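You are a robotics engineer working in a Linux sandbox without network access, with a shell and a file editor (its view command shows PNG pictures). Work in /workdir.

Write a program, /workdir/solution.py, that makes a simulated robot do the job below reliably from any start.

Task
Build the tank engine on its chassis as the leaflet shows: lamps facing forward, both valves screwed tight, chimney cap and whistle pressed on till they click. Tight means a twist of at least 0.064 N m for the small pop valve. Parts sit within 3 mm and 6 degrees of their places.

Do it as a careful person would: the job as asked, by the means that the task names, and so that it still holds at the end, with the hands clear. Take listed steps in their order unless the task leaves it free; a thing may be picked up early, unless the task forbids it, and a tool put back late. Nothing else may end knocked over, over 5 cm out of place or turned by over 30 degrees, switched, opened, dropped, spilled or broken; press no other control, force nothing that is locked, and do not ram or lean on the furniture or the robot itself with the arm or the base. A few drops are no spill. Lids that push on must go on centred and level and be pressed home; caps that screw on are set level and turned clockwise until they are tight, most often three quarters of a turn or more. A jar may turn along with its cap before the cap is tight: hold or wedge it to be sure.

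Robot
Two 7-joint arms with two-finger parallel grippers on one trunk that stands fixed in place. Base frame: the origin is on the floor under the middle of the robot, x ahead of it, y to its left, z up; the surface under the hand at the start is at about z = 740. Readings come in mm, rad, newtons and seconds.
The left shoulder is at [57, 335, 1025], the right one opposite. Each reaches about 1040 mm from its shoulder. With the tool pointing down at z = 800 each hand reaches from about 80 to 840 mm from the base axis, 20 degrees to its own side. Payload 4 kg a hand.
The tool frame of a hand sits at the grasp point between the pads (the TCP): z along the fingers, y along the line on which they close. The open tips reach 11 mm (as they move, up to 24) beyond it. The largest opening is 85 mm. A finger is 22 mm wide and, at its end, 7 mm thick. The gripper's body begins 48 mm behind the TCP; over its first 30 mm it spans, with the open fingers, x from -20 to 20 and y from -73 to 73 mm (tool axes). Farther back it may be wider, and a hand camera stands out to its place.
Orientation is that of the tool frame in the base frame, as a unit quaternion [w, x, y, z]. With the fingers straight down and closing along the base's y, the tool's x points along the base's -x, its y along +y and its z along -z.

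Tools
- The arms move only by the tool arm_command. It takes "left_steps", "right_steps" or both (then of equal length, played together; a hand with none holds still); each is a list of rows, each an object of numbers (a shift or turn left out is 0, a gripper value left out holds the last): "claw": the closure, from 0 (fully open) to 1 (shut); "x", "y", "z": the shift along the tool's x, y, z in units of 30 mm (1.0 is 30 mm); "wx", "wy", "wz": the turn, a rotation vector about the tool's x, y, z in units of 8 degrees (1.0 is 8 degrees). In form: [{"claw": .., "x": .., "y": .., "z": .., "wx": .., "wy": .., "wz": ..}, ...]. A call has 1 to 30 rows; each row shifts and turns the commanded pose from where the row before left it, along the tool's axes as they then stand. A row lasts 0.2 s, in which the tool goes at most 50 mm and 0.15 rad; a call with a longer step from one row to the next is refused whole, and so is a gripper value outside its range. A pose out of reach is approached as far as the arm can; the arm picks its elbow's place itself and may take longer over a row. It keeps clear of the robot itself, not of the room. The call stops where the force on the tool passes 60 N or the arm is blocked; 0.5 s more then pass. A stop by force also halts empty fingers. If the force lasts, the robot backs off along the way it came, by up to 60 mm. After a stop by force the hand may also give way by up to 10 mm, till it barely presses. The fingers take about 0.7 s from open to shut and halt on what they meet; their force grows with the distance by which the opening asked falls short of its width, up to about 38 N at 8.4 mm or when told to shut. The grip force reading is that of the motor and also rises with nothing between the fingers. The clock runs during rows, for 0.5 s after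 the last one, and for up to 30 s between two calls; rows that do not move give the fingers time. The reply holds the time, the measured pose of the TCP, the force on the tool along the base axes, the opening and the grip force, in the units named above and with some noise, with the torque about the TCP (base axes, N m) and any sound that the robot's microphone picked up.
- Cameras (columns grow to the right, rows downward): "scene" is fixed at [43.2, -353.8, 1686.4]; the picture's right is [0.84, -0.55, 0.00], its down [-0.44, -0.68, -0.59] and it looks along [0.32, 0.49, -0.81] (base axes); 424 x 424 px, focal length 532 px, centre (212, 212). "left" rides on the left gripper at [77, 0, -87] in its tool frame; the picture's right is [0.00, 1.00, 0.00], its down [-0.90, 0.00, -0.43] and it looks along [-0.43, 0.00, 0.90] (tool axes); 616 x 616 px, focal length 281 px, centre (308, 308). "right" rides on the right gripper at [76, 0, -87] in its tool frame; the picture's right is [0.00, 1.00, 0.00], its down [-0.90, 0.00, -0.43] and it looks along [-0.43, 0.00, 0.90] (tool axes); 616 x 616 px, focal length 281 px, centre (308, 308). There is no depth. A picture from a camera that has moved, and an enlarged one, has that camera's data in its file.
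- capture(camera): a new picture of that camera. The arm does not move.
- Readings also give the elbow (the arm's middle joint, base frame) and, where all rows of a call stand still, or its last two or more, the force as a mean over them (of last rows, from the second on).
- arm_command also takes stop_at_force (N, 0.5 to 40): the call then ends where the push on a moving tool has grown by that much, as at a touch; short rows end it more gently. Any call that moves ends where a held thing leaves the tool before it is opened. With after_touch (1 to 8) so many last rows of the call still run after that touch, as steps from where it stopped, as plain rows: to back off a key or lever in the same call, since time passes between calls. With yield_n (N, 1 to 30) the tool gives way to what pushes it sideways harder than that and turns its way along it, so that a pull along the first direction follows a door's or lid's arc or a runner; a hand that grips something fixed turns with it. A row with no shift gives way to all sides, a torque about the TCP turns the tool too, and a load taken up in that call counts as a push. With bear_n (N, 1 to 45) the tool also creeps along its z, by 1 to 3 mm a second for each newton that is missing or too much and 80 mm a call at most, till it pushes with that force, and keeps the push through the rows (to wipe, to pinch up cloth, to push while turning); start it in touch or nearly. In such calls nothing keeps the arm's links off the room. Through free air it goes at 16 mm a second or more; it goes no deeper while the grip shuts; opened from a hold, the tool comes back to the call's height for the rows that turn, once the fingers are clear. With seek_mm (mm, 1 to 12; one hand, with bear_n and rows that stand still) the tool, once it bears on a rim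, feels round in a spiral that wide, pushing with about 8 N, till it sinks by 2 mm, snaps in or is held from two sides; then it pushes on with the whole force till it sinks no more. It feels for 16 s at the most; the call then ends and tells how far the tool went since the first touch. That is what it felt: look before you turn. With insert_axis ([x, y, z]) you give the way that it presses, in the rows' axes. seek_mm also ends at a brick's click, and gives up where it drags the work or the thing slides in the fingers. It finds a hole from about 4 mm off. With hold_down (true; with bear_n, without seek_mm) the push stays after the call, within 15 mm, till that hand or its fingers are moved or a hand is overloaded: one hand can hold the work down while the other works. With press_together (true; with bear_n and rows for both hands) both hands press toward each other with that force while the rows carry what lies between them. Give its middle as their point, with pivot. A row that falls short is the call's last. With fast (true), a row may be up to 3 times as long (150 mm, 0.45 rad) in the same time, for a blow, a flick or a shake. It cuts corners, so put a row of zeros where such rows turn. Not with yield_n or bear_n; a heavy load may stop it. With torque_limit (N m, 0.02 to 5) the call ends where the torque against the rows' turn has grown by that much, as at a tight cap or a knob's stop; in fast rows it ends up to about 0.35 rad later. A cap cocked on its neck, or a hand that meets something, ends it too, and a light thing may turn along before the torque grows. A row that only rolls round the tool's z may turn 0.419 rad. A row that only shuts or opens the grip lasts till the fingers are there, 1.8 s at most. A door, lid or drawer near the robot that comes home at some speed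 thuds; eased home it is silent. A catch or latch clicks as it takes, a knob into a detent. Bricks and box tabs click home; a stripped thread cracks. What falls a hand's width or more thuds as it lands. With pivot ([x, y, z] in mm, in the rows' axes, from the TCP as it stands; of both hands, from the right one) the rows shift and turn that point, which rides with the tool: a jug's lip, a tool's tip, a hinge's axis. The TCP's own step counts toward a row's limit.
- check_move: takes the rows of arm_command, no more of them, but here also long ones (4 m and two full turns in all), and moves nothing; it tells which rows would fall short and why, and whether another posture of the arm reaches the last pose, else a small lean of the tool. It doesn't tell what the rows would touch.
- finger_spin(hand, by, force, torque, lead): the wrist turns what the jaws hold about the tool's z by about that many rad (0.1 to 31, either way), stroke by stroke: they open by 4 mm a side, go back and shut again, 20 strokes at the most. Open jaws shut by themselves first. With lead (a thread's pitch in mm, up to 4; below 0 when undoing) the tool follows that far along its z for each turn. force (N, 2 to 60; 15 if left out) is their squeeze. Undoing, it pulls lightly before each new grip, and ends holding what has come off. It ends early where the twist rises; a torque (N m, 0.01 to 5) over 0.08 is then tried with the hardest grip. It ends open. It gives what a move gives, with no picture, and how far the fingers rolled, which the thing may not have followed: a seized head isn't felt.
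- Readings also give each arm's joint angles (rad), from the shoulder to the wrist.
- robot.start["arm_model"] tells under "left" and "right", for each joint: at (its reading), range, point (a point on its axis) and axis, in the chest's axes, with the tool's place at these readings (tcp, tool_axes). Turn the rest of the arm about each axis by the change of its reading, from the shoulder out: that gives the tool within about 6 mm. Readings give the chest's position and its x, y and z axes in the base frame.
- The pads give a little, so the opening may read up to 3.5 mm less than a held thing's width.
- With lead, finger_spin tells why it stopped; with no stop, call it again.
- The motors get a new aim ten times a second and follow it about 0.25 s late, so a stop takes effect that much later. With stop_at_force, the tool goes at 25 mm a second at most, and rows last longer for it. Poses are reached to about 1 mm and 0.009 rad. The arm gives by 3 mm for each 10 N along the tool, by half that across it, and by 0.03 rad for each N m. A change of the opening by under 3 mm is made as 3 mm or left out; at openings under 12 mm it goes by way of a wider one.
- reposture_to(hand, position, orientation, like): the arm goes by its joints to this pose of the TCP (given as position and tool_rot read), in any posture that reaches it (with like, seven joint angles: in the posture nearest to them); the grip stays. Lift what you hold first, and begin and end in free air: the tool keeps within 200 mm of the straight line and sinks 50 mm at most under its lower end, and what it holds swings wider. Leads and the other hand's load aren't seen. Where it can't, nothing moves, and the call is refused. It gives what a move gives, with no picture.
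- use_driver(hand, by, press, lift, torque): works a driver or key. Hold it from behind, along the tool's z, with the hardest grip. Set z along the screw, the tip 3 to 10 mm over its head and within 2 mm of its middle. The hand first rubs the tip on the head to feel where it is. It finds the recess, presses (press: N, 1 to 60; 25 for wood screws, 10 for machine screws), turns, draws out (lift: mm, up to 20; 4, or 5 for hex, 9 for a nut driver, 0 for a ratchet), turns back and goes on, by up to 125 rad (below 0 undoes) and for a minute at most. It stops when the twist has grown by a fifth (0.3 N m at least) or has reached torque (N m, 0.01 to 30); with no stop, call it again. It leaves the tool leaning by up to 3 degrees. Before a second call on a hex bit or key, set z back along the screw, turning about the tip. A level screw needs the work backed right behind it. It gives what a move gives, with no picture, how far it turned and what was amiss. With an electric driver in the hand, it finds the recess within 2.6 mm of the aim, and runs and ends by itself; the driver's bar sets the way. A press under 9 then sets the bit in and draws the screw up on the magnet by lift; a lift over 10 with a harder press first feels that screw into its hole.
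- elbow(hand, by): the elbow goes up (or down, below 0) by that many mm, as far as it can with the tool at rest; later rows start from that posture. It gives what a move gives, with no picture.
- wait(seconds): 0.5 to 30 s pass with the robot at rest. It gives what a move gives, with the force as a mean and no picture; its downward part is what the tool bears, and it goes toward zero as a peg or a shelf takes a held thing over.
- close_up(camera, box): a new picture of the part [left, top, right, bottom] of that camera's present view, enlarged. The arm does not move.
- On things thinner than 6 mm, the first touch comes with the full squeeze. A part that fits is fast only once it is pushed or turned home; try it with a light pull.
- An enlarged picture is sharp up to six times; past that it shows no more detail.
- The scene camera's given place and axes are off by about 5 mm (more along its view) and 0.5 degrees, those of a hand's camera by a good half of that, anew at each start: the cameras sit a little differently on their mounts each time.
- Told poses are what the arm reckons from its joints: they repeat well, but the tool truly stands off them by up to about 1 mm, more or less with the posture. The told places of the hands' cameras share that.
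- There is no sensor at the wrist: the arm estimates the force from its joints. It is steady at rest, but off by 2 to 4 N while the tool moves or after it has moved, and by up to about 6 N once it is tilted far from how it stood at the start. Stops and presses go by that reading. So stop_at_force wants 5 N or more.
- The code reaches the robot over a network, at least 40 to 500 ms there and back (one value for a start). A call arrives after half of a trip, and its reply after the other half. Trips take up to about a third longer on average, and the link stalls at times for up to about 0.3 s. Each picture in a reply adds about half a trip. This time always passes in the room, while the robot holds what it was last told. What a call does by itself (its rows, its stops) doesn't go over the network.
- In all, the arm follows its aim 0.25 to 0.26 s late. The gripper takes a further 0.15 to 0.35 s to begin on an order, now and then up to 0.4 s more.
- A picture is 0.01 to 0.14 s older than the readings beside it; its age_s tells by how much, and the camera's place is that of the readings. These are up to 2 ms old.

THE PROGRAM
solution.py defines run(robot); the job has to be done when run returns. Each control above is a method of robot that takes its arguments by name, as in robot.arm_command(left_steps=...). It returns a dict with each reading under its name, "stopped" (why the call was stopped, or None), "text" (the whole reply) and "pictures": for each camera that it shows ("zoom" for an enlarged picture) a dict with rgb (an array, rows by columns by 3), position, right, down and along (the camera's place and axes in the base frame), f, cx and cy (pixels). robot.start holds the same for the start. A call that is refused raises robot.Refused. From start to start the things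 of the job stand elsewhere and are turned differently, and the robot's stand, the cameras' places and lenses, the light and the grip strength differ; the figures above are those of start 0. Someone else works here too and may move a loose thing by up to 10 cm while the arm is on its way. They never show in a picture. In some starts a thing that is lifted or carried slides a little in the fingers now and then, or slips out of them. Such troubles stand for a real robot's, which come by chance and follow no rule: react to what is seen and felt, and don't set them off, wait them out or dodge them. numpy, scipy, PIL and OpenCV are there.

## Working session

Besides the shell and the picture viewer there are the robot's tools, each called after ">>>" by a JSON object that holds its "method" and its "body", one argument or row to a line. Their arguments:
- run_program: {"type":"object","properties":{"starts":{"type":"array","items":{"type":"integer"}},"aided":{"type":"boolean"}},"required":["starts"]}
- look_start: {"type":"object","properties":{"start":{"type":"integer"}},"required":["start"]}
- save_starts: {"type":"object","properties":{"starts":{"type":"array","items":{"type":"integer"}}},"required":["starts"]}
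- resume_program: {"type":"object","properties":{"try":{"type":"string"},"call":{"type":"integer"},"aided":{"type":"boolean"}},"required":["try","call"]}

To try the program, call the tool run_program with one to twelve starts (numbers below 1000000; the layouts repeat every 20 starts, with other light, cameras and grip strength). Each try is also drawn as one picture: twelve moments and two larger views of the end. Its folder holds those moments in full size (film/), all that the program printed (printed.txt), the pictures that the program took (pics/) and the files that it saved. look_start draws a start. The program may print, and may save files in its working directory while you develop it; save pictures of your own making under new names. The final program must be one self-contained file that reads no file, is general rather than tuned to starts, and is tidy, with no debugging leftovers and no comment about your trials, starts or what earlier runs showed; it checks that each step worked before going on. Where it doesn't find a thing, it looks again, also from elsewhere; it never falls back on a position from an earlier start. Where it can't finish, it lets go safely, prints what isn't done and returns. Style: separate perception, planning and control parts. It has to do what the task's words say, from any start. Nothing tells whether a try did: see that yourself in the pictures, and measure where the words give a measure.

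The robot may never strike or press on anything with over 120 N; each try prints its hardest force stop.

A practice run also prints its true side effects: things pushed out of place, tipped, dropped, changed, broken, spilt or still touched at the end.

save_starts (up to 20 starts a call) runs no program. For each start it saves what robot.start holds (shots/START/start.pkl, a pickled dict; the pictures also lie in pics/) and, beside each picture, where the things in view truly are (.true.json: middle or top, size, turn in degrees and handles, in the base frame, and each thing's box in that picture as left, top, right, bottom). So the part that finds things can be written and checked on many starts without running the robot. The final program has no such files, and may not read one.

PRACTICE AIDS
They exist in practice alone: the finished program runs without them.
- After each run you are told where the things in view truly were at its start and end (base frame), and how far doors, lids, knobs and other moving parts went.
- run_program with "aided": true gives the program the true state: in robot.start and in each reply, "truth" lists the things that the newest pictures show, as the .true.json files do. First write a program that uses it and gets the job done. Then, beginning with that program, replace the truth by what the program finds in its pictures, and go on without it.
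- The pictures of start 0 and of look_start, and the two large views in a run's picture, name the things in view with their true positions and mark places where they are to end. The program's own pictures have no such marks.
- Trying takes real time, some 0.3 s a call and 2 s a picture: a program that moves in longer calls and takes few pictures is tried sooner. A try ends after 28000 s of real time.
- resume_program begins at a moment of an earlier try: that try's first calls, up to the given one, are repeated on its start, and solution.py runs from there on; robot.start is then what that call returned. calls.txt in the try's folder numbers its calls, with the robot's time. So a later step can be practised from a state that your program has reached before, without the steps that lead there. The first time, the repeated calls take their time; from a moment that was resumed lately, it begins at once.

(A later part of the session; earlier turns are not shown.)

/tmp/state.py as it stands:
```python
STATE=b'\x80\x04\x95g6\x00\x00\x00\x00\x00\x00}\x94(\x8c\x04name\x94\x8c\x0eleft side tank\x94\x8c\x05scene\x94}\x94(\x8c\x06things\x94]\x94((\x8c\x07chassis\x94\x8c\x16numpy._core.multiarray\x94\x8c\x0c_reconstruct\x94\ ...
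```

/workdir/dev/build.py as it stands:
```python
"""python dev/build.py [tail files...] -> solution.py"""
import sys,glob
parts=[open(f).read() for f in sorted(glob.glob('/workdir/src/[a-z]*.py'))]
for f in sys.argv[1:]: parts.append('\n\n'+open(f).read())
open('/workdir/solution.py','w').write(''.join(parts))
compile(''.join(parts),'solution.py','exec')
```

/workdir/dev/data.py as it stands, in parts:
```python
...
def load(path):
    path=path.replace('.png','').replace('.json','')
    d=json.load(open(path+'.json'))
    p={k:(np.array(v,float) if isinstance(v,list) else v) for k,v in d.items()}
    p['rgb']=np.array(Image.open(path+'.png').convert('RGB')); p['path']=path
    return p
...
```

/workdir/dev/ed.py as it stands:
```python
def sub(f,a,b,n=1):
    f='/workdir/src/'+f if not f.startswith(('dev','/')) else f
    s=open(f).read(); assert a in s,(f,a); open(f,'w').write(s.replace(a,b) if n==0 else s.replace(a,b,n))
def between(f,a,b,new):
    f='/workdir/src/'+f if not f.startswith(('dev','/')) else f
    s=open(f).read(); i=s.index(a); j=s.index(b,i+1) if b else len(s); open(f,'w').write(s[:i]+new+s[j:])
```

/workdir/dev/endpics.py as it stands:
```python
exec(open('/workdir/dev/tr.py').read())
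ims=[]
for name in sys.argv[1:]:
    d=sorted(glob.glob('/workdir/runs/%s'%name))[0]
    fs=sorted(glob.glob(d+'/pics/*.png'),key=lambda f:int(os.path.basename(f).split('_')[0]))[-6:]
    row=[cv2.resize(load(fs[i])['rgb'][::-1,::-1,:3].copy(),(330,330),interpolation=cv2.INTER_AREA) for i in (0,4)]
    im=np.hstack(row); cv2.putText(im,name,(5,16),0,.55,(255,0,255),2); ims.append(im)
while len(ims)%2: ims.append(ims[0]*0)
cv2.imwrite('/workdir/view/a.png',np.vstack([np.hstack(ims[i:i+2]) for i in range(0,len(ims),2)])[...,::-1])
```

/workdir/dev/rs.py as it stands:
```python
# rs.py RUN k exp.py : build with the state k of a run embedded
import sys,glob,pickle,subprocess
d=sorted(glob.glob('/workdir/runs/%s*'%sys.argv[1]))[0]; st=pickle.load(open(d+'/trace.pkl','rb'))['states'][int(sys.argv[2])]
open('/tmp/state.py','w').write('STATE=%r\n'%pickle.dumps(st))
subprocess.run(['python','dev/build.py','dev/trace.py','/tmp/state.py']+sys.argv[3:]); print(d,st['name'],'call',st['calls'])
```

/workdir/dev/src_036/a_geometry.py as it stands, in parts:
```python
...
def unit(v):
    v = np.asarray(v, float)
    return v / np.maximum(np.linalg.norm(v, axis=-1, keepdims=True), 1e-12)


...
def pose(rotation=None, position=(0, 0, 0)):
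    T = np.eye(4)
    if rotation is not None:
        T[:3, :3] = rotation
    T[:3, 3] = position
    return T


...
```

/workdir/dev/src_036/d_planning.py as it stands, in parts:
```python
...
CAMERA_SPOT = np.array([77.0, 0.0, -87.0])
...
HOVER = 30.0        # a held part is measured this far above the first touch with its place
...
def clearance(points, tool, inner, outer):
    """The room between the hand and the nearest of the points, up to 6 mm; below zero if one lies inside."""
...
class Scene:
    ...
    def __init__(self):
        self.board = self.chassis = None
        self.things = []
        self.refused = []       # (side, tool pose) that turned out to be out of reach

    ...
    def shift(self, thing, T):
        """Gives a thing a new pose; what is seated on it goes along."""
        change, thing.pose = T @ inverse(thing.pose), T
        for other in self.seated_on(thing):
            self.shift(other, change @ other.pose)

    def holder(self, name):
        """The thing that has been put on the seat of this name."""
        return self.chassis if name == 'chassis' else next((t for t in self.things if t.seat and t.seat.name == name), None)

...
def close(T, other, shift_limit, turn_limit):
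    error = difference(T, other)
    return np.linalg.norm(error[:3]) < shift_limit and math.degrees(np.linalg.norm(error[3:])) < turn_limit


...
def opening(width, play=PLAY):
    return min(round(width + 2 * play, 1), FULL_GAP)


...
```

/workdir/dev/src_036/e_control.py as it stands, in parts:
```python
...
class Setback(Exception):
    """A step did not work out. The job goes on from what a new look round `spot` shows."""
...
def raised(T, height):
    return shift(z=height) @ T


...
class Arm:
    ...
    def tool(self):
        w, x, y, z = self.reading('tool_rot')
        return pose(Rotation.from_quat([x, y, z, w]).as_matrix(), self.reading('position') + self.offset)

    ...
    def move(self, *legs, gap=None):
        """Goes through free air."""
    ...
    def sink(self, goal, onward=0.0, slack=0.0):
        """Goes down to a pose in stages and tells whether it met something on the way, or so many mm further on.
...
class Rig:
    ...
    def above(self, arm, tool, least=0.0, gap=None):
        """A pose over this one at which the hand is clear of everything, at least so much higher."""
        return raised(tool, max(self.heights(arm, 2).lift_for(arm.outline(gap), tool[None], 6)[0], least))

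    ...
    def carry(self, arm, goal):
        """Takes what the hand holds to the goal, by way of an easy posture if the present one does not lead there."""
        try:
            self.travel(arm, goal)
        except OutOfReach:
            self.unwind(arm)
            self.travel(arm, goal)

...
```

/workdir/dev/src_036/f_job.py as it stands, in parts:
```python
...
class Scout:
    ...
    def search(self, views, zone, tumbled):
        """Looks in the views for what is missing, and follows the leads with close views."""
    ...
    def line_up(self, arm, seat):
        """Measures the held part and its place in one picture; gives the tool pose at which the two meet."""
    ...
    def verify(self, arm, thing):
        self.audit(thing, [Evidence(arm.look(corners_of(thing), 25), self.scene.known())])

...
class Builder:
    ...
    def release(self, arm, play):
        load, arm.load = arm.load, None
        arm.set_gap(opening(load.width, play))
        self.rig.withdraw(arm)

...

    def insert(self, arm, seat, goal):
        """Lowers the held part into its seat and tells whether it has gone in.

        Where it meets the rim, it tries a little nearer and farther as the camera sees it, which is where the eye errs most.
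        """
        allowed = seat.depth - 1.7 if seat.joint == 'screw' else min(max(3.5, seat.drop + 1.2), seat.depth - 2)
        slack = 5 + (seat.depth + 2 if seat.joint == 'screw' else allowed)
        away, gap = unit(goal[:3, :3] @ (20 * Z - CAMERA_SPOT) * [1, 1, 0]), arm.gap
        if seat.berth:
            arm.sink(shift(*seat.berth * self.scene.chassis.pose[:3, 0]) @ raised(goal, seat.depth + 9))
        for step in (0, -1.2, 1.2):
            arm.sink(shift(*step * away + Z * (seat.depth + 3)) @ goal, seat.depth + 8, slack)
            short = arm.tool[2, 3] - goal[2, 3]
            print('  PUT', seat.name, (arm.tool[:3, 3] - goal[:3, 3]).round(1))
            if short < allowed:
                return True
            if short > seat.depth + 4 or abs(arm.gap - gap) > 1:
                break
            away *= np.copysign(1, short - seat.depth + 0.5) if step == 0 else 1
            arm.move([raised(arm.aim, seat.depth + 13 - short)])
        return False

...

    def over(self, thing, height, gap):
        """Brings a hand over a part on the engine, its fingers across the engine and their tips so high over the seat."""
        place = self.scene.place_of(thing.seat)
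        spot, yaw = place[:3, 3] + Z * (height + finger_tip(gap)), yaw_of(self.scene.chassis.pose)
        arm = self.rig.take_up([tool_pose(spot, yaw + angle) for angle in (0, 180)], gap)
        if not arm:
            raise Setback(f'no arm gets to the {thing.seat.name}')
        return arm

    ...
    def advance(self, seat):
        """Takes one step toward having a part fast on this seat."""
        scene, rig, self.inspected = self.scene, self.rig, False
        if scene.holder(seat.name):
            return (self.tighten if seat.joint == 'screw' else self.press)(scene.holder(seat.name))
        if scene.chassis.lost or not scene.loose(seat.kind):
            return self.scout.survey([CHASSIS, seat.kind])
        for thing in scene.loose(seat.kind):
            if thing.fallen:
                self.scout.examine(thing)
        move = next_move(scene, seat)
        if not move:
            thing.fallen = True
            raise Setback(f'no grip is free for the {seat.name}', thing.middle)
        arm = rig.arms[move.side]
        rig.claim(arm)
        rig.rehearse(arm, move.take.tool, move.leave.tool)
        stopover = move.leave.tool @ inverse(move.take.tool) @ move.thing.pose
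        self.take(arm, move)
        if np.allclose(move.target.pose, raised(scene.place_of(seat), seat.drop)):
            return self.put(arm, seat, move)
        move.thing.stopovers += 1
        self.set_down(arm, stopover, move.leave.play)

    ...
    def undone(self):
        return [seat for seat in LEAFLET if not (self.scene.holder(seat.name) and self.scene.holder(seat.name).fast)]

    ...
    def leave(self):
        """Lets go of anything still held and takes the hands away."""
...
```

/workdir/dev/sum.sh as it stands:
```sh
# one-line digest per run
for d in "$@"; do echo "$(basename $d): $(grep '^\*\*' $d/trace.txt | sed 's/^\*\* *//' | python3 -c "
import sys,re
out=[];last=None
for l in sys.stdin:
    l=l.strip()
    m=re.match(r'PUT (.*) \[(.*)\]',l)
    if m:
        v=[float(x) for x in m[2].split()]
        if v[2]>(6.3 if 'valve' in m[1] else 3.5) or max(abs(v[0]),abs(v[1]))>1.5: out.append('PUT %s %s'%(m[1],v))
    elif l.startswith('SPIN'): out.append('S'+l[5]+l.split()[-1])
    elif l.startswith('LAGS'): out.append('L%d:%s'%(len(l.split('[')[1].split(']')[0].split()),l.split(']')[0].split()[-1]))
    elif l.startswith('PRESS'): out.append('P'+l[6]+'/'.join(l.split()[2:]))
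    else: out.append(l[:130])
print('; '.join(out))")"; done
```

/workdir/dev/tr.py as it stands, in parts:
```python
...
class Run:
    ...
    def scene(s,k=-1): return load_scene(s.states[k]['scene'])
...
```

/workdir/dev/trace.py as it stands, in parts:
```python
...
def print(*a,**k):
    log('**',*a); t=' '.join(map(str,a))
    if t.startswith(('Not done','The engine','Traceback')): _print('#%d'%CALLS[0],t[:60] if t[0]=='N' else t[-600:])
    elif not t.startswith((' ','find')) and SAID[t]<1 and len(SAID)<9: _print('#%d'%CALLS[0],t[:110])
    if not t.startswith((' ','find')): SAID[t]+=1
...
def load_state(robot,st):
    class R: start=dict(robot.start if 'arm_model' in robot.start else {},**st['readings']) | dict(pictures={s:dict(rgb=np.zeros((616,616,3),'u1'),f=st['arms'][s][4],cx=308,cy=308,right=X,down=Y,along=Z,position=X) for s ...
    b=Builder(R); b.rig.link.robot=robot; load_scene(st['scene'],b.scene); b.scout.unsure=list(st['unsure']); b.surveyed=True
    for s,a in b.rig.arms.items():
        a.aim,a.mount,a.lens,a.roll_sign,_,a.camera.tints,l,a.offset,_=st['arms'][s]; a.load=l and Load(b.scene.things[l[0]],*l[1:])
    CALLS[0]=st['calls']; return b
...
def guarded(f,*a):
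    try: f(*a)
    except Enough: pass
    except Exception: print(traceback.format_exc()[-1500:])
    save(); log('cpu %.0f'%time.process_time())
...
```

```bash
cd /workdir; bash dev/sum.sh runs/036_start{25,26,27,28,29,31,32,33} | cut -c1-200 | head -120
```

```text
036_start25: SF1.8; ST0.3; L4:4.2; front valve: the valve slipped out of the fingers; SF2.1; ST0.6; L4:3.1; PT1/0.9; PT1/1.1; The engine is built.
036_start26: SF2.6; ST0.8; L4:4.7; SF3.1; ST1.3; L4:3.6; chimney cap: the chimney cap slipped out of the fingers; PT1/1.2; whistle: the whistle lies otherwise than it seemed; PT1/1.3; The engine is bu
036_start27: left side tank: the side tank is not where it was; find[2] views [24, 26] of 2 NOT ['side tank'] leads [('side tank', '[408 477 775]', np.float64(0.77)), ('side tank', '[408 476 776; smok
036_start28: SF2.3; ST0.9; L3:2.8; SF2.2; ST1.3; L3:3.1; PT1/1.3; PT1/1.4; The engine is built.
036_start29: find[1] views [11, 22] of 21 NOT ['chimney', 'lamp'] leads [('lamp', '[516 -8 761]', 0.76), ('lamp', '[516 -8 761]', 0.76), ('chim; SF2.2; ST0.3; L4:3.4; front valve: the valve is not whe
036_start31: left side tank: the side tank is not where it was; SF2.5; ST0.2; L4:4.9; SF2.2; ST1.0; L5:5.4; PT1/1.5; cab: the cab slipped out of the fingers; PT1/0.4; The engine is built.
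036_start32: PUT rear valve [-0.5, 0.1, 10.8]; PUT rear valve [-0.1, 2.0, 7.0]; PUT rear valve [-0.0, -1.0, 10.8]; PUT rear valve [0.5, 0.5, 10.8]; PUT rear valve [0.0, 2.2, 7.0]; PUT rear valve [-0.2
036_start33: PUT smokebox [-0.2, -0.1, 6.9]; SF2.3; ST0.5; L4:3.9; SF2.6; ST1.0; L4:4.7; PT1/1.3; PT1/1.2; The engine is built.
```

```bash
cd /workdir; python dev/endpics.py 036_start{25,26,27,28,29,31,32,33}; grep -v '^   #\|scrutiny\|tilted_fit' runs/036_start32/trace.txt | awk '/== .* rear valve/{p=1} /== .* left filler/{p=0} p' | cut -c1-190 | head -110
```

```text
== [4] rear valve  call 174
  plan valve left cost 49 w 16.2 take[6 p4.0 yaw -167 lean 0] leave[37 p4.0 yaw 90 lean 90] tip [6.0 0.0 19.6] to [516 243 917] 2.2s
  fine valve s0.93 g0.95 m1.40
  read valve [598.6 83.0 756.0] yaw 13 tilt 90 s0.93 g0.95 m1.40 
  fit[85] confirm valve [39] at [598.5 83.0 755.9] d [-0.0 -0.0 -0.1] [-0.0 -0.0 -0.0] sup 0.90 n653 
  fine valve s0.94 g0.70 m1.30
  fit[86] confirm valve [40] at [598.9 82.9 755.8] d [-0.1 -0.0 -0.1] [-0.0 -0.1 0.0] sup 0.92 n635 
  fit[87] fitted valve [41] at [515.8 243.2 937.5] d [0.3 0.1 -0.0] [-0.4 -0.0 -0.0] sup 0.88 n461 
  fit[88] seen_place boiler [41] at [514.4 177.9 822.3] d [-1.2 -2.4 0.3] [-0.1 -0.0 -0.4] sup 0.58 n139 
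**   PUT rear valve [-0.5  0.1 10.8]
**   PUT rear valve [-0.1  2.   7. ]
**   PUT rear valve [-0.  -1.  10.8]
  fit[89] fitted valve [42] at [514.9 240.9 933.4] d [0.6 0.0 -0.0] [0.2 -0.1 0.0] sup 0.86 n473 
  fit[90] seen_place boiler [42] at [514.6 177.6 822.4] d [-0.6 -1.4 0.3] [-0.1 -0.0 -0.2] sup 0.57 n145 
**   PUT rear valve [ 0.5  0.5 10.8]
**   PUT rear valve [0.  2.2 7. ]
**   PUT rear valve [-0.2 -0.9 11. ]
  fit[91] fitted valve [43] at [515.5 239.9 934.1] d [0.6 0.2 -0.0] [0.7 -0.2 0.0] sup 0.86 n471 
  fit[92] seen_place boiler [43] at [514.4 176.8 822.5] d [-0.8 -2.2 0.4] [-0.2 -0.0 -0.1] sup 0.54 n142 
**   PUT rear valve [-0.8 -0.7 10.9]
**   PUT rear valve [0.1 2.3 6.8]
**   PUT rear valve [-0.1 -1.2 11. ]
** rear valve: the rear valve does not go into its place
  fit[93] fitted valve [44] at [598.6 82.8 768.8] d [0.3 0.4 0.4] [-0.4 1.4 -0.1] sup 0.89 n419 
  fit[95] measure side tank [45, 46, 47] at [555.3 197.4 824.1] d [-0.4 -1.9 2.2] [-2.2 -0.9 0.1] sup 0.43 n336 
  pres astray side tank 0.90
  fit[97] measure boiler [47] at [516.2 180.5 821.0] d [0.3 0.6 -0.8] [-0.3 0.1 -0.2] sup 0.75 n335 
  pres astray boiler 1.15
  fit[99] measure side tank [45, 46, 47] at [473.1 200.7 824.8] d [0.6 1.3 2.9] [-0.5 -0.2 0.3] sup 0.38 n869 
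  pres astray side tank 0.85
  fit[100] doubt valve [45] at [597.2 84.3 755.2] d [-1.5 1.0 -1.2] [0.2 -0.3 -0.3] sup 0.29 n173 
  pres doubt valve 0.71
  fit[103] doubt chassis [45, 46, 47] at [515.3 199.0 749.1] d [-0.3 0.4 0.0] [-0.3 0.4 0.3] sup 0.29 n717 
  pres doubt chassis 0.72
find[2] views [45, 47] of 0 NOT [] leads [] 1s
== [5] rear valve  call 268
  READ valve [612.4 85.2 757.5] yaw 13 up [-1.00 -0.00 0.00] s0.47 g0.87 M1.22 
  plan valve left cost 44 w 16.2 take[1 p4.0 yaw -167 lean 0] leave[37 p4.0 yaw 90 lean 90] tip [6.0 0.0 19.6] to [516 241 917] 0.4s
  fine valve s0.91 g0.94 m1.38
  read valve [597.7 82.9 755.9] yaw 13 tilt 90 s0.91 g0.94 m1.38 
  fit[110] confirm valve [51] at [597.6 82.9 755.8] d [-0.1 -0.0 -0.1] [-0.0 -0.0 -0.0] sup 0.88 n648 
  fine valve s0.93 g0.70 m1.29
  fit[111] confirm valve [52] at [598.1 82.9 755.7] d [-0.1 -0.0 -0.1] [-0.0 -0.1 0.0] sup 0.91 n638 
  fit[112] fitted valve [53] at [516.5 242.3 938.2] d [0.5 0.2 -0.1] [-0.5 0.1 0.2] sup 0.81 n466 
  fit[113] seen_place boiler [53] at [514.3 176.7 822.4] d [-1.1 -2.3 0.4] [-0.1 0.0 -0.3] sup 0.58 n142 
**   PUT rear valve [-0.4 -0.1 11.2]
**   PUT rear valve [-0.2  2.1  7. ]
**   PUT rear valve [-0.1 -0.9 11.3]
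  fit[114] fitted valve [54] at [514.7 239.2 933.8] d [0.3 0.0 -0.0] [0.6 0.2 0.5] sup 0.82 n477 
  fit[115] seen_place boiler [54] at [514.4 176.7 822.5] d [-0.6 -1.1 0.5] [-0.2 -0.0 -0.3] sup 0.52 n144 
**   PUT rear valve [ 0.1 -0.1 11.4]
**   PUT rear valve [-0.5  1.7  7.2]
**   PUT rear valve [-0.2 -1.1 11. ]
  fit[116] fitted valve [55] at [515.2 240.1 934.4] d [0.6 0.8 -0.2] [0.6 0.2 0.5] sup 0.71 n471 
  fit[117] seen_place boiler [55] at [514.3 177.1 822.5] d [-0.7 -0.7 0.4] [-0.2 0.0 -0.2] sup 0.50 n136 
**   PUT rear valve [-0.3 -0.3 10.7]
**   PUT rear valve [0.2 1.8 6.9]
**   PUT rear valve [-0.2 -1.1 10.9]
** rear valve: the rear valve does not go into its place
  fit[118] fitted valve [56] at [598.4 83.1 768.7] d [-0.0 -0.0 0.5] [-0.2 1.4 0.0] sup 0.75 n419 
  fit[119] seen_place chassis [57, 58, 59] at [514.7 198.3 749.0] d [-0.4 0.9 -0.0] [-0.0 0.0 0.1] sup 0.31 n873 
  fit[120] measure side tank [57, 58, 59] at [557.3 196.3 822.9] d [0.7 -1.9 0.8] [-2.3 -1.7 1.0] sup 0.41 n430 
  pres astray side tank 0.85
  fit[121] seen_place chassis [57, 58, 59] at [514.7 198.4 749.0] d [-0.4 1.0 -0.0] [-0.0 0.0 0.2] sup 0.31 n873 
  fit[122] measure boiler [57, 58, 59] at [514.0 177.8 822.5] d [-0.6 -1.1 0.5] [-1.5 0.7 0.7] sup 0.37 n989 
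  pres astray boiler 0.77
  fit[123] seen_place chassis [57, 58, 59] at [514.7 198.4 749.0] d [-0.4 1.0 -0.1] [-0.0 0.0 0.2] sup 0.31 n874 
  fit[124] measure side tank [57, 58, 59] at [473.8 200.4 823.7] d [1.1 1.9 1.7] [-0.9 -0.4 -0.3] sup 0.38 n728 
  pres astray side tank 0.84
  fit[126] doubt chassis [57, 58, 59] at [514.8 198.1 749.7] d [-0.3 0.7 0.7] [-0.4 0.0 0.2] sup 0.33 n866 
find[3] views [57, 59] of 0 NOT [] leads [] 1s
== [6] rear valve  call 374
  READ valve [614.2 81.9 756.9] yaw 13 up [-1.00 0.00 0.00] s0.42 g0.84 M1.23 
  plan valve left cost 46 w 16.2 take[3 p4.0 yaw -167 lean 0] leave[37 p4.0 yaw 90 lean 90] tip [6.0 0.0 19.6] to [515 240 917] 1.8s
  fine valve s0.92 g0.96 m1.40
  read valve [599.1 77.9 756.0] yaw 13 tilt 90 s0.92 g0.96 m1.40 
  fit[133] confirm valve [63] at [599.1 77.9 755.9] d [-0.0 -0.0 -0.0] [-0.0 -0.0 -0.0] sup 0.89 n651 
  fine valve s0.94 g0.71 m1.29
  fit[134] confirm valve [64] at [599.2 78.3 755.9] d [-0.0 -0.0 -0.0] [-0.0 -0.0 0.0] sup 0.91 n636 
  fit[135] fitted valve [65] at [516.6 241.5 937.5] d [0.8 0.3 -0.1] [-0.3 0.0 0.1] sup 0.86 n470 
  fit[136] seen_place boiler [65] at [515.1 178.1 822.2] d [0.1 0.2 0.2] [-0.1 -0.0 -0.0] sup 0.60 n135 
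**   PUT rear valve [ 0.5 -0.  10.5]
**   PUT rear valve [-0.3  1.5  6.5]
**   PUT rear valve [-0.3 -1.4 10.3]
  fit[137] fitted valve [66] at [514.8 240.9 933.7] d [1.0 0.5 -0.1] [0.5 -0.2 0.1] sup 0.86 n479 
  fit[138] seen_place boiler [66] at [515.0 178.0 822.3] d [0.1 0.1 0.2] [-0.1 -0.0 -0.0] sup 0.56 n146 
**   PUT rear valve [-0.   0.2 10.2]
**   PUT rear valve [0.1 1.3 6.8]
**   PUT rear valve [-0.6 -1.5 10.3]
  fit[139] fitted valve [67] at [515.8 240.5 933.7] d [0.7 0.6 -0.1] [1.3 -0.2 0.0] sup 0.87 n482 
  fit[140] seen_place boiler [67] at [514.9 177.6 822.3] d [-0.0 -0.2 0.2] [-0.1 -0.0 -0.1] sup 0.58 n143 
**   PUT rear valve [-0.7  1.5  6.7]
**   PUT rear valve [ 0.1 -1.2 10.6]
**   PUT rear valve [-0.3  1.2  6.4]
** rear valve: the rear valve does not go into its place
  fit[141] fitted valve [68] at [599.3 78.0 769.9] d [-0.7 0.2 1.1] [-1.2 2.8 -0.6] sup 0.84 n418 
  fit[143] measure side tank [69, 70, 71] at [556.7 196.8 822.0] d [-1.2 -1.5 0.0] [-1.5 0.3 1.3] sup 0.39 n452 
  pres astray side tank 0.85
  fit[145] measure boiler [69, 70] at [515.3 179.1 822.1] d [-0.6 0.3 0.1] [-0.3 0.4 -0.2] sup 0.49 n681 
  pres astray boiler 0.87
  fit[147] measure side tank [69, 70, 71] at [471.8 200.6 822.5] d [-2.1 1.9 0.7] [-0.4 2.9 -0.2] sup 0.38 n872 
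  pres astray side tank 0.83
find[4] views [69, 71] of 0 NOT [] leads [] 2s
== [7] rear valve  call 476
  READ valve [614.5 80.9 756.2] yaw 13 up [-1.00 0.00 0.00] s0.52 g0.89 M1.22 
  plan valve left cost 48 w 16.2 take[5 p4.0 yaw -167 lean 0] leave[37 p4.0 yaw 90 lean 90] tip [6.0 0.0 19.6] to [515 240 917] 1.7s
  fine valve s0.92 g0.95 m1.40
  read valve [599.4 77.7 755.9] yaw 13 tilt 90 s0.92 g0.95 m1.40 
  fit[156] confirm valve [75] at [599.4 77.7 755.9] d [-0.1 -0.0 -0.1] [-0.0 -0.0 0.0] sup 0.89 n651 
  fine valve s0.94 g0.73 m1.30
```

View /workdir/view/a.png

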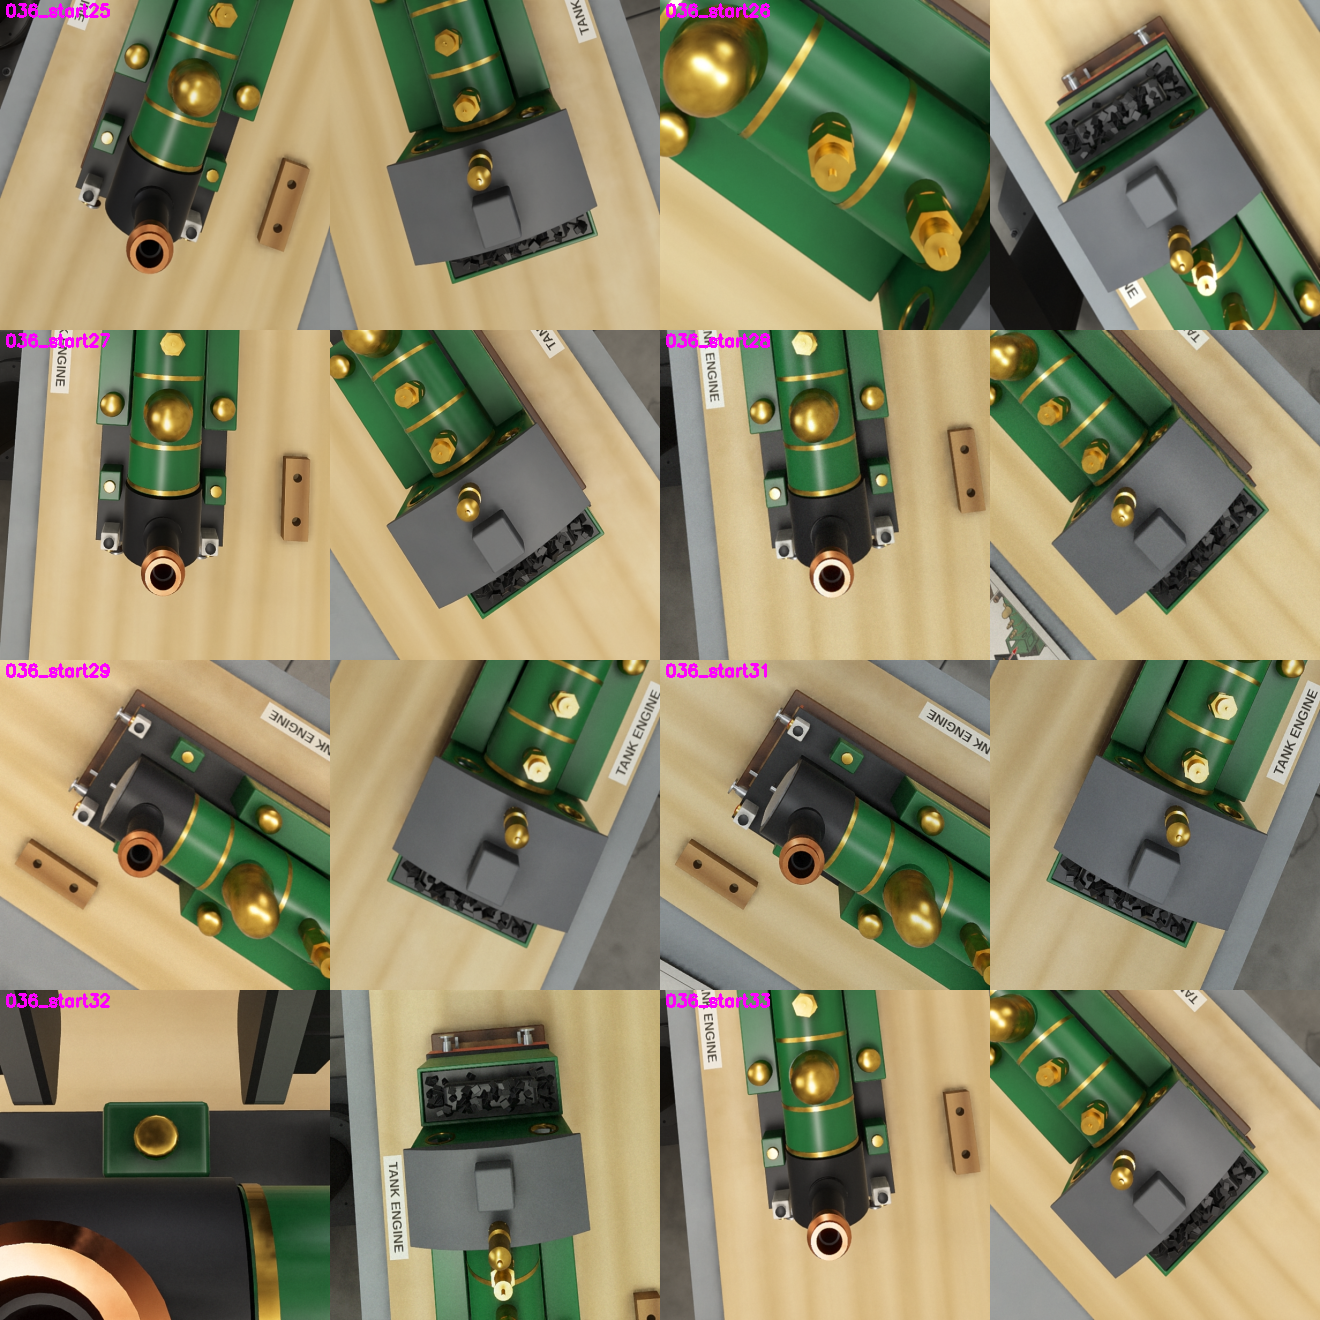

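```bash
cd /workdir && cat > /tmp/ins.py <<'EOF'
import re,glob,sys
from collections import Counter
n=Counter(); f1=Counter()
for f in sorted(glob.glob('/workdir/runs/02[68]_*/trace.txt')+glob.glob('/workdir/runs/03[6-9]_*/trace.txt')+glob.glob('/workdir/runs/04*_*/trace.txt')):
    blocks=open(f).read().split('\n== ')[1:]
    for b in blocks:
        puts=re.findall(r'PUT ([a-z ]+) \[(.*?)\]',b)
        if not puts: continue
        name=puts[0][0]; n[name]+=1
        lean=re.search(r'leave\[\d+ p\S+ yaw (\S+) lean (\d+)',b); sp=re.findall(r'seen_place .*? d \[(.*?)\]',b)
        if len(puts)>1: f1[name]+=1
        if len(puts)>1 or (len(sys.argv)>1 and sys.argv[1] in name): print(f.split('/')[3],name,'yaw/lean',lean.groups(),'d',sp[:1],[' '.join(p[1].split()) for p in puts][:4],len(puts))
print({k:(f1[k],n[k]) for k in n})
EOF
python /tmp/ins.py valve | cut -c1-200
```

```text
026_start11 rear valve yaw/lean ('120', '30') d ['0.2 1.0 -0.0'] ['-0.3 0.4 3.7'] 1
026_start11 front valve yaw/lean ('-165', '60') d ['0.2 -1.4 -0.0'] ['-0.1 -0.1 3.8'] 1
026_start11 whistle yaw/lean ('-60', '75') d ['1.3 -0.6 -0.0'] ['-0.6 0.1 9.', '0.1 -0.9 2.6'] 2
026_start12 rear valve yaw/lean ('90', '90') d ['-1.5 -0.2 -0.1'] ['0.1 -0.3 3.9'] 1
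026_start12 front valve yaw/lean ('-165', '90') d ['-0.1 -1.0 -0.0'] ['-0.5 0.6 4.3'] 1
026_start12 whistle yaw/lean ('45', '30') d ['0.1 -0.9 -0.2'] ['1.8 1.1 6.', '0.9 0.9 5.6', '-0.1 -0.6 5.8', '-0.3 0.3 7.3'] 5
026_start13 rear valve yaw/lean ('45', '45') d ['-1.2 -1.0 -0.1'] ['-0.1 -0.8 3.7'] 1
026_start13 front valve yaw/lean ('-165', '75') d ['1.5 1.6 -0.0'] ['-0.1 -0.3 4.4'] 1
026_start6 rear valve yaw/lean ('75', '90') d ['0.1 -0.5 -0.1'] ['-0.2 0.2 4.1'] 1
026_start6 front valve yaw/lean ('-165', '60') d ['0.5 0.7 -0.0'] ['-0.4 0.8 27.4', '-0.7 -0.4 5.4'] 2
026_start7 rear valve yaw/lean ('-150', '90') d ['0.2 0.2 -0.0'] ['-0.2 -0.3 4.1'] 1
026_start7 front valve yaw/lean ('0', '30') d ['-0.5 0.2 -0.3'] ['-0.4 0.5 4.'] 1
026_start8 rear valve yaw/lean ('-150', '90') d ['0.3 -0.0 -0.0'] ['-0.3 0.4 3.3'] 1
026_start8 front valve yaw/lean ('120', '30') d ['-0.7 0.1 -0.1'] ['-0.1 -0.5 4.3'] 1
026_start9 rear valve yaw/lean ('-165', '90') d ['0.6 -1.1 -0.0'] ['-0.1 0.3 4.5'] 1
026_start9 front valve yaw/lean ('-165', '90') d ['0.5 -0.9 -0.0'] ['-0.7 -0.3 5.3'] 1
028_start21 rear valve yaw/lean ('-150', '90') d ['2.3 0.6 0.0'] ['0.1 -0.2 10.3', '-1.4 -0.9 6.3'] 2
028_start21 front valve yaw/lean ('45', '45') d ['-0.6 -0.3 -0.1'] ['-0.2 -0.3 4.3'] 1
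028_start21 whistle yaw/lean ('-120', '75') d ['1.2 1.4 0.1'] ['0.4 0.3 3.5', '0.6 1.3 2.9'] 2
028_start22 rear valve yaw/lean ('75', '45') d ['-0.1 -0.1 -0.1'] ['0.4 0.1 4.6'] 1
028_start22 front valve yaw/lean ('45', '45') d ['0.3 1.1 -0.0'] ['-0.3 -0. 8.2', '-0.8 -1.4 4.4'] 2
028_start23 rear valve yaw/lean ('-150', '90') d ['-0.7 -0.4 -0.0'] ['-0.2 0.5 3.7'] 1
028_start23 front valve yaw/lean ('-165', '90') d ['-0.4 -0.4 -0.0'] ['-0.7 -0.1 4.2'] 1
028_start24 rear valve yaw/lean ('-0', '30') d ['-0.9 -0.1 -0.1'] ['-0.2 0.3 3.8'] 1
028_start24 front valve yaw/lean ('-165', '90') d ['0.7 0.7 -0.0'] ['0.4 -0.2 3.9'] 1
028_start50 rear valve yaw/lean ('-30', '75') d ['-0.2 -0.5 -0.0'] ['0.4 0.1 4.5'] 1
028_start50 front valve yaw/lean ('15', '60') d ['0.1 -0.5 -0.0'] ['0.4 0.3 4.5'] 1
028_start54 rear valve yaw/lean ('-150', '90') d ['0.4 0.2 -0.0'] ['0.2 -0.2 3.6'] 1
028_start54 front valve yaw/lean ('-165', '90') d ['0.9 0.5 -0.0'] ['-0.2 0.1 3.8'] 1
028_start55 rear valve yaw/lean ('-165', '90') d ['0.9 -0.6 -0.0'] ['-0.6 0.3 4.4'] 1
028_start55 front valve yaw/lean ('0', '30') d ['0.3 0.9 -0.4'] ['-0.4 0.7 7.2', '1.7 0.1 3.4'] 2
028_start56 rear valve yaw/lean ('-150', '90') d ['1.4 -0.3 -0.0'] ['-0. -0.6 4.9'] 1
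028_start56 front valve yaw/lean ('75', '45') d ['0.9 0.6 -0.1'] ['0.3 -0.5 7.6', '-0.3 -1.4 4.1'] 2
036_start25 rear valve yaw/lean ('-150', '90') d ['0.4 0.5 -0.0'] ['-0.7 0.1 4.8'] 1
036_start25 front valve yaw/lean ('-165', '90') d ['0.1 1.1 -0.0'] ['-0.1 0.1 3.7'] 1
036_start26 rear valve yaw/lean ('75', '90') d ['0.4 -0.6 -0.0'] ['-0.5 -0.2 4.2'] 1
036_start26 front valve yaw/lean ('45', '45') d ['1.0 0.4 -0.1'] ['0.1 -0.3 3.9'] 1
036_start27 rear valve yaw/lean ('-150', '90') d ['0.9 0.2 -0.0'] ['-0.4 0.2 3.8'] 1
036_start27 front valve yaw/lean ('0', '30') d ['0.4 0.8 -0.3'] ['-0.5 0.3 3.8'] 1
036_start28 rear valve yaw/lean ('-150', '90') d ['0.9 -0.4 -0.0'] ['-0.9 -0.2 4.9'] 1
036_start28 front valve yaw/lean ('120', '30') d ['0.8 -0.1 -0.1'] ['-0.4 -0.4 2.5'] 1
036_start29 rear valve yaw/lean ('-165', '90') d ['0.3 -0.4 -0.0'] ['-0.5 -0. 5.5'] 1
036_start29 front valve yaw/lean ('-165', '90') d ['0.7 0.2 -0.0'] ['0.4 0.3 9.3', '-1.8 -0.9 5.3'] 2
036_start31 rear valve yaw/lean ('120', '30') d ['-0.3 -0.4 -0.0'] ['-0.7 0. 3.4'] 1
036_start31 front valve yaw/lean ('-165', '60') d ['-0.1 0.6 -0.0'] ['0.1 -0.1 3.'] 1
036_start32 rear valve yaw/lean ('90', '90') d ['-1.2 -2.4 0.3'] ['-0.5 0.1 10.8', '-0.1 2. 7.', '-0. -1. 10.8', '0.5 0.5 10.8'] 9
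036_start32 rear valve yaw/lean ('90', '90') d ['-1.1 -2.3 0.4'] ['-0.4 -0.1 11.2', '-0.2 2.1 7.', '-0.1 -0.9 11.3', '0.1 -0.1 11.4'] 9
036_start32 rear valve yaw/lean ('90', '90') d ['0.1 0.2 0.2'] ['0.5 -0. 10.5', '-0.3 1.5 6.5', '-0.3 -1.4 10.3', '-0. 0.2 10.2'] 9
036_start32 rear valve yaw/lean ('90', '90') d ['-0.9 -1.0 0.4'] ['-0.1 0. 11.1', '-0. 1.7 7.2', '-0.3 -0.7 11.1', '0. 0.6 11.'] 9
036_start32 rear valve yaw/lean ('90', '90') d ['-0.3 -1.1 0.4'] ['0. -0.2 10.8', '-0.2 2.2 6.8', '-0.1 -1.1 10.7', '-0.1 -0.1 10.7'] 9
036_start32 rear valve yaw/lean ('90', '90') d ['-0.1 -1.2 0.2'] ['-0.3 0.3 10.4', '-0.4 2.1 6.8', '-0.2 -0.4 10.7', '-0.1 1.8 6.7'] 9
036_start32 rear valve yaw/lean ('90', '90') d ['-1.0 -2.2 0.4'] ['0.2 -0.3 10.2', '-0.1 1.6 6.1'] 2
036_start32 front valve yaw/lean ('-165', '90') d ['0.5 1.3 -0.0'] ['-0.6 0.8 4.6'] 1
036_start33 smokebox yaw/lean ('90', '0') d ['0.3 -0.1 0.0'] ['-0.2 -0.1 6.9', '-0.9 0.3 -0.2'] 2
036_start33 rear valve yaw/lean ('105', '45') d ['-0.5 -0.9 -0.0'] ['-0.2 -0.1 4.6'] 1
036_start33 front valve yaw/lean ('-75', '45') d ['0.5 0.4 -0.2'] ['-0.6 -0. 3.3'] 1
{'left side tank': (0, 23), 'right side tank': (0, 23), 'boiler': (0, 23), 'smokebox': (1, 23), 'rear valve': (8, 29), 'front valve': (5, 23), 'left filler lid': (0, 23), 'right filler lid': (0, 23), 
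```

```bash
cd /workdir && python - <<'EOF'
exec(open('dev/ed.py').read())
between('f_job.py',"    def insert(","    def over(",'''    def insert(self, arm, seat, goal, stride):
        """Lowers the held part into its seat and tells whether it has gone in.

        Where it meets the rim, it tries a stride nearer and farther as the camera sees it, which is where the eye errs most.
        It goes on that way as long as it gets deeper.
        """
        allowed = seat.depth - 1.7 if seat.joint == 'screw' else min(max(3.5, seat.drop + 1.2), seat.depth - 2)
        slack = 5 + (seat.depth + 2 if seat.joint == 'screw' else allowed)
        away, gap = unit(goal[:3, :3] @ (20 * Z - CAMERA_SPOT) * [1, 1, 0]), arm.gap
        if seat.berth:
            arm.sink(shift(*seat.berth * self.scene.chassis.pose[:3, 0]) @ raised(goal, seat.depth + 9))
        steps, deepest = [0.0], np.inf
        while steps:
            step = steps.pop()
            arm.sink(shift(*step * away + Z * (seat.depth + 3)) @ goal, seat.depth + 8, slack)
            short = arm.tool[2, 3] - goal[2, 3]
            print('  PUT', seat.name, (arm.tool[:3, 3] - goal[:3, 3]).round(1))
            if short < allowed:
                return True
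            if short > seat.depth + 4 or abs(arm.gap - gap) > 1:
                break
            if step == 0:
                steps += [side * math.copysign(stride, short - seat.depth + 0.5) for side in (1, -1)]
            elif short < deepest - 1.2:
                steps.append(step + math.copysign(1.2, step))
            deepest = min(deepest, short)
            arm.move([raised(arm.aim, seat.depth + 13 - short)])
        return False

    def put(self, arm, seat, move):
        """Lines the held part up with its seat, lowers it until it is felt to be in, and lets go."""
        rig, thing, goal = self.rig, arm.load.thing, move.leave.tool
        for stride in (1.2, 2.4, 1.6):
            for _ in range(3):
                rig.carry(arm, rig.above(arm, goal, seat.depth + HOVER))
                planned, goal = goal, self.scout.line_up(arm, seat)
                if clearance(move.target.others, raised(goal, seat.drop), move.width, opening(move.width, move.leave.play)) < -1.5:
                    raise Setback(f'the {thing.kind.name} has shifted in the fingers')
                if close(goal, planned, 5, 4):
                    break
            if self.insert(arm, seat, goal, stride):
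                self.scene.put(thing, seat)
                self.release(arm, move.leave.play)
                return self.scout.verify(arm, thing)
        thing.fallen = True
        self.scene.refused.append((arm.side, goal))
        raise Setback(f'the {seat.name} does not go into its place', goal[:3, 3])

''')
sub('f_job.py','''        if not move:
            thing.fallen = True
''','''        if not move:
            thing.fallen, scene.refused = True, []
''')
sub('d_planning.py',"# (side, tool pose) that turned out to be out of reach","# (side, tool pose) that turned out to be out of reach or of no use")
EOF
python /tmp/ins.py whistle | grep whistle | cut -c1-200; python /tmp/ins.py | tail -1; grep -v '^   #\|scrutiny\|tilted_fit' runs/036_start32/trace.txt | awk '/== .* rear valve/{n++} /== .* front valve/{n=0} n>=7' | cut -c1-190 | head -40
```

```text
026_start11 whistle yaw/lean ('-60', '75') d ['1.3 -0.6 -0.0'] ['-0.6 0.1 9.', '0.1 -0.9 2.6'] 2
026_start12 whistle yaw/lean ('45', '30') d ['0.1 -0.9 -0.2'] ['1.8 1.1 6.', '0.9 0.9 5.6', '-0.1 -0.6 5.8', '-0.3 0.3 7.3'] 5
026_start13 whistle yaw/lean ('-60', '75') d ['-0.6 0.5 0.0'] ['0.7 -0.4 2.5'] 1
026_start6 whistle yaw/lean ('-60', '75') d ['0.5 0.7 0.0'] ['0.8 -0.8 2.6'] 1
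026_start7 whistle yaw/lean ('-60', '75') d ['-0.0 0.1 -0.0'] ['-0. 0.6 2.4'] 1
026_start8 whistle yaw/lean ('-150', '90') d ['1.0 -1.2 0.0'] ['0.1 0.1 1.6'] 1
026_start9 whistle yaw/lean ('-165', '90') d ['-0.6 -0.8 -0.0'] ['-0.5 0.2 1.6'] 1
028_start21 whistle yaw/lean ('-120', '75') d ['1.2 1.4 0.1'] ['0.4 0.3 3.5', '0.6 1.3 2.9'] 2
028_start22 whistle yaw/lean ('-60', '75') d ['0.5 0.2 0.0'] ['0.5 0.1 3.'] 1
028_start23 whistle yaw/lean ('-150', '90') d ['0.8 -0.0 -0.0'] ['-0.1 -0.2 1.3'] 1
028_start24 whistle yaw/lean ('-60', '75') d ['-1.5 0.7 0.0'] ['0.9 -0. 3.4'] 1
028_start50 whistle yaw/lean ('90', '45') d ['0.9 0.6 0.0'] ['-0.1 -0.2 0.7'] 1
028_start54 whistle yaw/lean ('-150', '90') d ['0.9 0.4 -0.0'] ['-0.2 0.4 1.1'] 1
028_start55 whistle yaw/lean ('-60', '75') d ['1.0 -0.6 -0.0'] ['0.5 -0.2 2.'] 1
028_start56 whistle yaw/lean ('-135', '75') d ['0.3 -0.1 -0.1'] ['0.8 -0.1 0.'] 1
036_start25 whistle yaw/lean ('-150', '90') d ['0.6 0.9 -0.0'] ['0.2 0.3 0.2'] 1
036_start26 whistle yaw/lean ('-60', '75') d ['0.1 1.7 0.0'] ['0.1 -0.2 2.2'] 1
036_start27 whistle yaw/lean ('-60', '75') d ['-0.7 0.3 -0.0'] ['0. 0.4 2.6'] 1
036_start28 whistle yaw/lean ('-60', '75') d ['0.3 0.1 -0.1'] ['-0.1 0.1 0.6'] 1
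036_start29 whistle yaw/lean ('-165', '90') d ['0.5 -0.5 0.0'] ['-0.2 -0.1 2.9'] 1
036_start31 whistle yaw/lean ('-150', '90') d ['0.1 -0.8 -0.0'] ['-0.3 0.1 1.3'] 1
036_start32 whistle yaw/lean ('30', '30') d ['0.2 2.1 -0.1'] ['-0.2 0.6 1.3'] 1
036_start33 whistle yaw/lean ('-150', '90') d ['1.8 0.8 0.0'] ['0.3 -0.2 2.4'] 1
{'left side tank': (0, 23), 'right side tank': (0, 23), 'boiler': (0, 23), 'smokebox': (1, 23), 'rear valve': (8, 29), 'front valve': (5, 23), 'left filler lid': (0, 23), 'right filler lid': (0, 23), 
{'left side tank': (0, 23), 'right side tank': (0, 23), 'boiler': (0, 23), 'smokebox': (1, 23), 'rear valve': (8, 29), 'front valve': (5, 23), 'left filler lid': (0, 23), 'right filler lid': (0, 23), 'dome cover': (0, 23), 'chimney': (0, 23), 'chimney cap': (0, 23), 'bunker': (0, 23), 'coal': (0, 22), 'cab': (0, 23), 'roof': (0, 23), 'whistle': (3, 23), 'left lamp': (0, 23), 'right lamp': (0, 23), 'left sandbox': (0, 23), 'right sandbox': (0, 23)}
== [10] rear valve  call 787
  READ valve [613.7 82.0 757.1] yaw 14 up [-1.00 0.00 0.00] s0.50 g0.78 M1.21 
  plan valve left cost 45 w 16.2 take[2 p4.0 yaw -166 lean 0] leave[37 p4.0 yaw 90 lean 90] tip [6.0 0.0 19.6] to [516 241 917] 0.4s
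  fine valve s0.92 g0.95 m1.39
  read valve [599.1 78.6 756.0] yaw 13 tilt 90 s0.92 g0.95 m1.39 
  fit[227] confirm valve [112] at [599.0 78.6 755.9] d [-0.0 -0.0 -0.1] [-0.0 0.0 0.0] sup 0.89 n646 
  fine valve s0.94 g0.70 m1.29
  fit[228] confirm valve [113] at [598.9 78.9 755.9] d [-0.0 -0.0 -0.1] [-0.0 -0.0 0.0] sup 0.91 n636 
  fit[229] fitted valve [114] at [517.1 241.4 937.8] d [0.5 -0.6 0.1] [-0.1 0.0 -0.0] sup 0.87 n466 
  fit[230] seen_place boiler [114] at [514.8 176.6 822.4] d [-1.0 -2.2 0.4] [-0.1 0.0 -0.1] sup 0.57 n143 
**   PUT rear valve [ 0.2 -0.3 10.2]
**   PUT rear valve [-0.1  1.6  6.1]
  fit[232] measure valve [115] at [515.4 240.7 901.6] d [-0.1 1.2 3.4] [0.5 -0.2 -0.4] sup 0.86 n550 
  fit[233] measure valve [115] at [515.2 240.8 901.8] d [-0.4 1.3 3.6] [0.4 0.2 24.3] sup 0.71 n615 
  pres astray valve 1.29
== [11] rear valve  call 830
  fit[234] measure valve [116] at [515.6 241.2 900.6] d [0.1 1.1 4.5] [0.7 0.2 0.0] sup 0.89 n317 
  fit[235] measure valve [116] at [515.3 240.5 901.3] d [-0.1 0.3 5.2] [0.1 0.8 -20.8] sup 0.64 n351 
  fit[236] measure valve [117] at [516.2 242.2 898.2] d [0.6 1.0 -2.4] [-0.3 0.2 -10.4] sup 0.89 n391 
  fit[237] measure valve [117] at [516.9 242.2 898.6] d [1.3 1.0 -1.9] [0.2 -0.9 12.2] sup 0.76 n393 
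**   SPIN False 2.1
  fit[238] measure valve [118] at [516.0 242.0 896.6] d [-0.2 -0.2 -1.6] [-0.3 -0.1 18.3] sup 0.89 n357 
  fit[239] measure valve [118] at [516.0 242.0 896.6] d [-0.2 -0.2 -1.6] [-0.5 0.1 -11.2] sup 0.90 n358 
**   SPIN True 0.5
  fit[240] measure valve [119] at [515.8 242.2 896.6] d [-0.2 0.2 0.0] [-0.5 0.2 0.2] sup 0.87 n330 
  fit[241] measure valve [119] at [516.0 242.2 896.9] d [0.1 0.2 0.3] [-0.7 0.3 -28.9] sup 0.84 n327 
  fit[242] measure valve [120] at [515.9 242.2 896.6] d [0.1 -0.0 -0.0] [-0.0 -0.0 -3.4] sup 0.88 n330 
  fit[243] measure valve [120] at [516.0 242.2 896.6] d [0.2 0.0 0.0] [0.2 0.1 14.0] sup 0.72 n330 
  fit[244] measure valve [121] at [515.9 242.0 896.5] d [-0.0 -0.1 -0.0] [0.0 -0.0 -3.5] sup 0.88 n330 
  fit[245] measure valve [121] at [515.9 242.1 896.6] d [0.0 -0.1 0.0] [0.4 0.2 25.7] sup 0.87 n330 
  fit[246] measure valve [122] at [516.0 241.7 896.4] d [0.1 -0.3 -0.1] [-0.0 -0.1 -2.2] sup 0.88 n327 
  fit[247] measure valve [122] at [516.0 241.7 896.5] d [0.2 -0.3 -0.0] [0.3 0.1 27.3] sup 0.87 n331 
  fit[248] measure valve [123] at [516.4 242.0 896.0] d [0.5 0.3 -0.4] [0.1 0.1 -0.4] sup 0.89 n328 
  fit[249] measure valve [123] at [516.7 241.8 896.3] d [0.7 0.1 -0.1] [-0.4 0.0 -27.5] sup 0.79 n334 
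**   LAGS [0.  0.2 0.  1.1 4. ] 14.4
```

```bash
cd /workdir && cat > /tmp/expv.py <<'EOF'
def go(b):
    seat=b.undone()[0]
    for _ in range(4):
        if b.scene.holder(seat.name): break
        try: b.step()
        except Setback as e:
            print(f'{e}'); b.scout.unsure+=[] if e.spot is None else [e.spot]
    print('The engine: at',b.undone()[0].name)
def run(robot):
    st=pickle.loads(STATE); b=load_state(robot,st); PICS[0]=0; guarded(go,b)
EOF
python dev/rs.py 036_start32 4 /tmp/expv.py
```

```text
/workdir/runs/036_start32 rear valve call 174
```

>>> {"method": "resume_program", "body": {
  "try": "036_start32",
  "call": 174
}}

```text
start 32: the program ran to its end; ended at 536 s after 142 calls; force stops 0; side effects: none; picture: runs/037_start32/film.png
truly, at the start (base frame, mm): engine chassis middle [515.0, 200.0, 789.0], turned -90.0 degrees; side tank middle [468.0, 500.0, 772.0], turned -90.0 degrees; filler lid middle [600.0, 420.0, 755.0], turned -26.0 degrees; small sandbox middle [413.0, 7.0, 759.0], turned -144.0 degrees; engine headlamp middle [488.0, -46.0, 758.0], turned 73.0 degrees; side tank middle [528.0, 500.0, 772.0], turned -90.0 degrees; filler lid middle [416.0, 416.0, 755.0], turned 29.0 degrees; small sandbox middle [565.0, -56.0, 759.0], turned -6.0 degrees; engine headlamp middle [596.0, -107.0, 758.0], turned -25.0 degrees; smokebox middle [688.0, -59.0, 792.0], turned -113.0 degrees; engine boiler middle [659.0, 197.0, 795.0], turned -70.0 degrees; chimney middle [609.0, -33.0, 767.0], turned 125.0 degrees; brass dome cover middle [509.0, -97.0, 763.0], turned -129.0 degrees; coal bunker middle [670.0, 525.0, 774.0], turned 0.0 degrees; coal load middle [600.0, 500.0, 758.0], turned -13.0 degrees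; engine cab middle [685.0, 374.0, 793.0], turned -107.0 degrees
truly, at the end (base frame, mm): engine chassis middle [515.0, 200.0, 789.0], turned -90.0 degrees; side tank middle [557.0, 200.0, 845.0], turned -90.0 degrees; filler lid middle [600.0, 420.0, 755.0], turned -26.0 degrees; small sandbox middle [413.0, 7.0, 759.0], turned -144.0 degrees; engine headlamp middle [488.0, -46.0, 758.0], turned 73.0 degrees; side tank middle [473.0, 201.0, 845.0], turned -90.0 degrees; filler lid middle [416.0, 416.0, 755.0], turned 29.0 degrees; small sandbox middle [565.0, -56.0, 759.0], turned -6.0 degrees; engine headlamp middle [596.0, -107.0, 758.0], turned -25.0 degrees; smokebox middle [515.0, 74.0, 865.0], turned -90.0 degrees; engine boiler middle [515.0, 181.0, 868.0], turned -90.0 degrees; chimney middle [609.0, -33.0, 767.0], turned 125.0 degrees; brass dome cover middle [509.0, -97.0, 763.0], turned -129.0 degrees; coal bunker middle [670.0, 525.0, 774.0], turned 0.0 degrees; coal load middle [600.0, 500.0, 758.0], turned -13.0 degrees; engine cab middle [685.0, 374.0, 793.0], turned -107.0 degrees
#247 the rear valve does not go into its place
#316 The engine: at rear valve
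```

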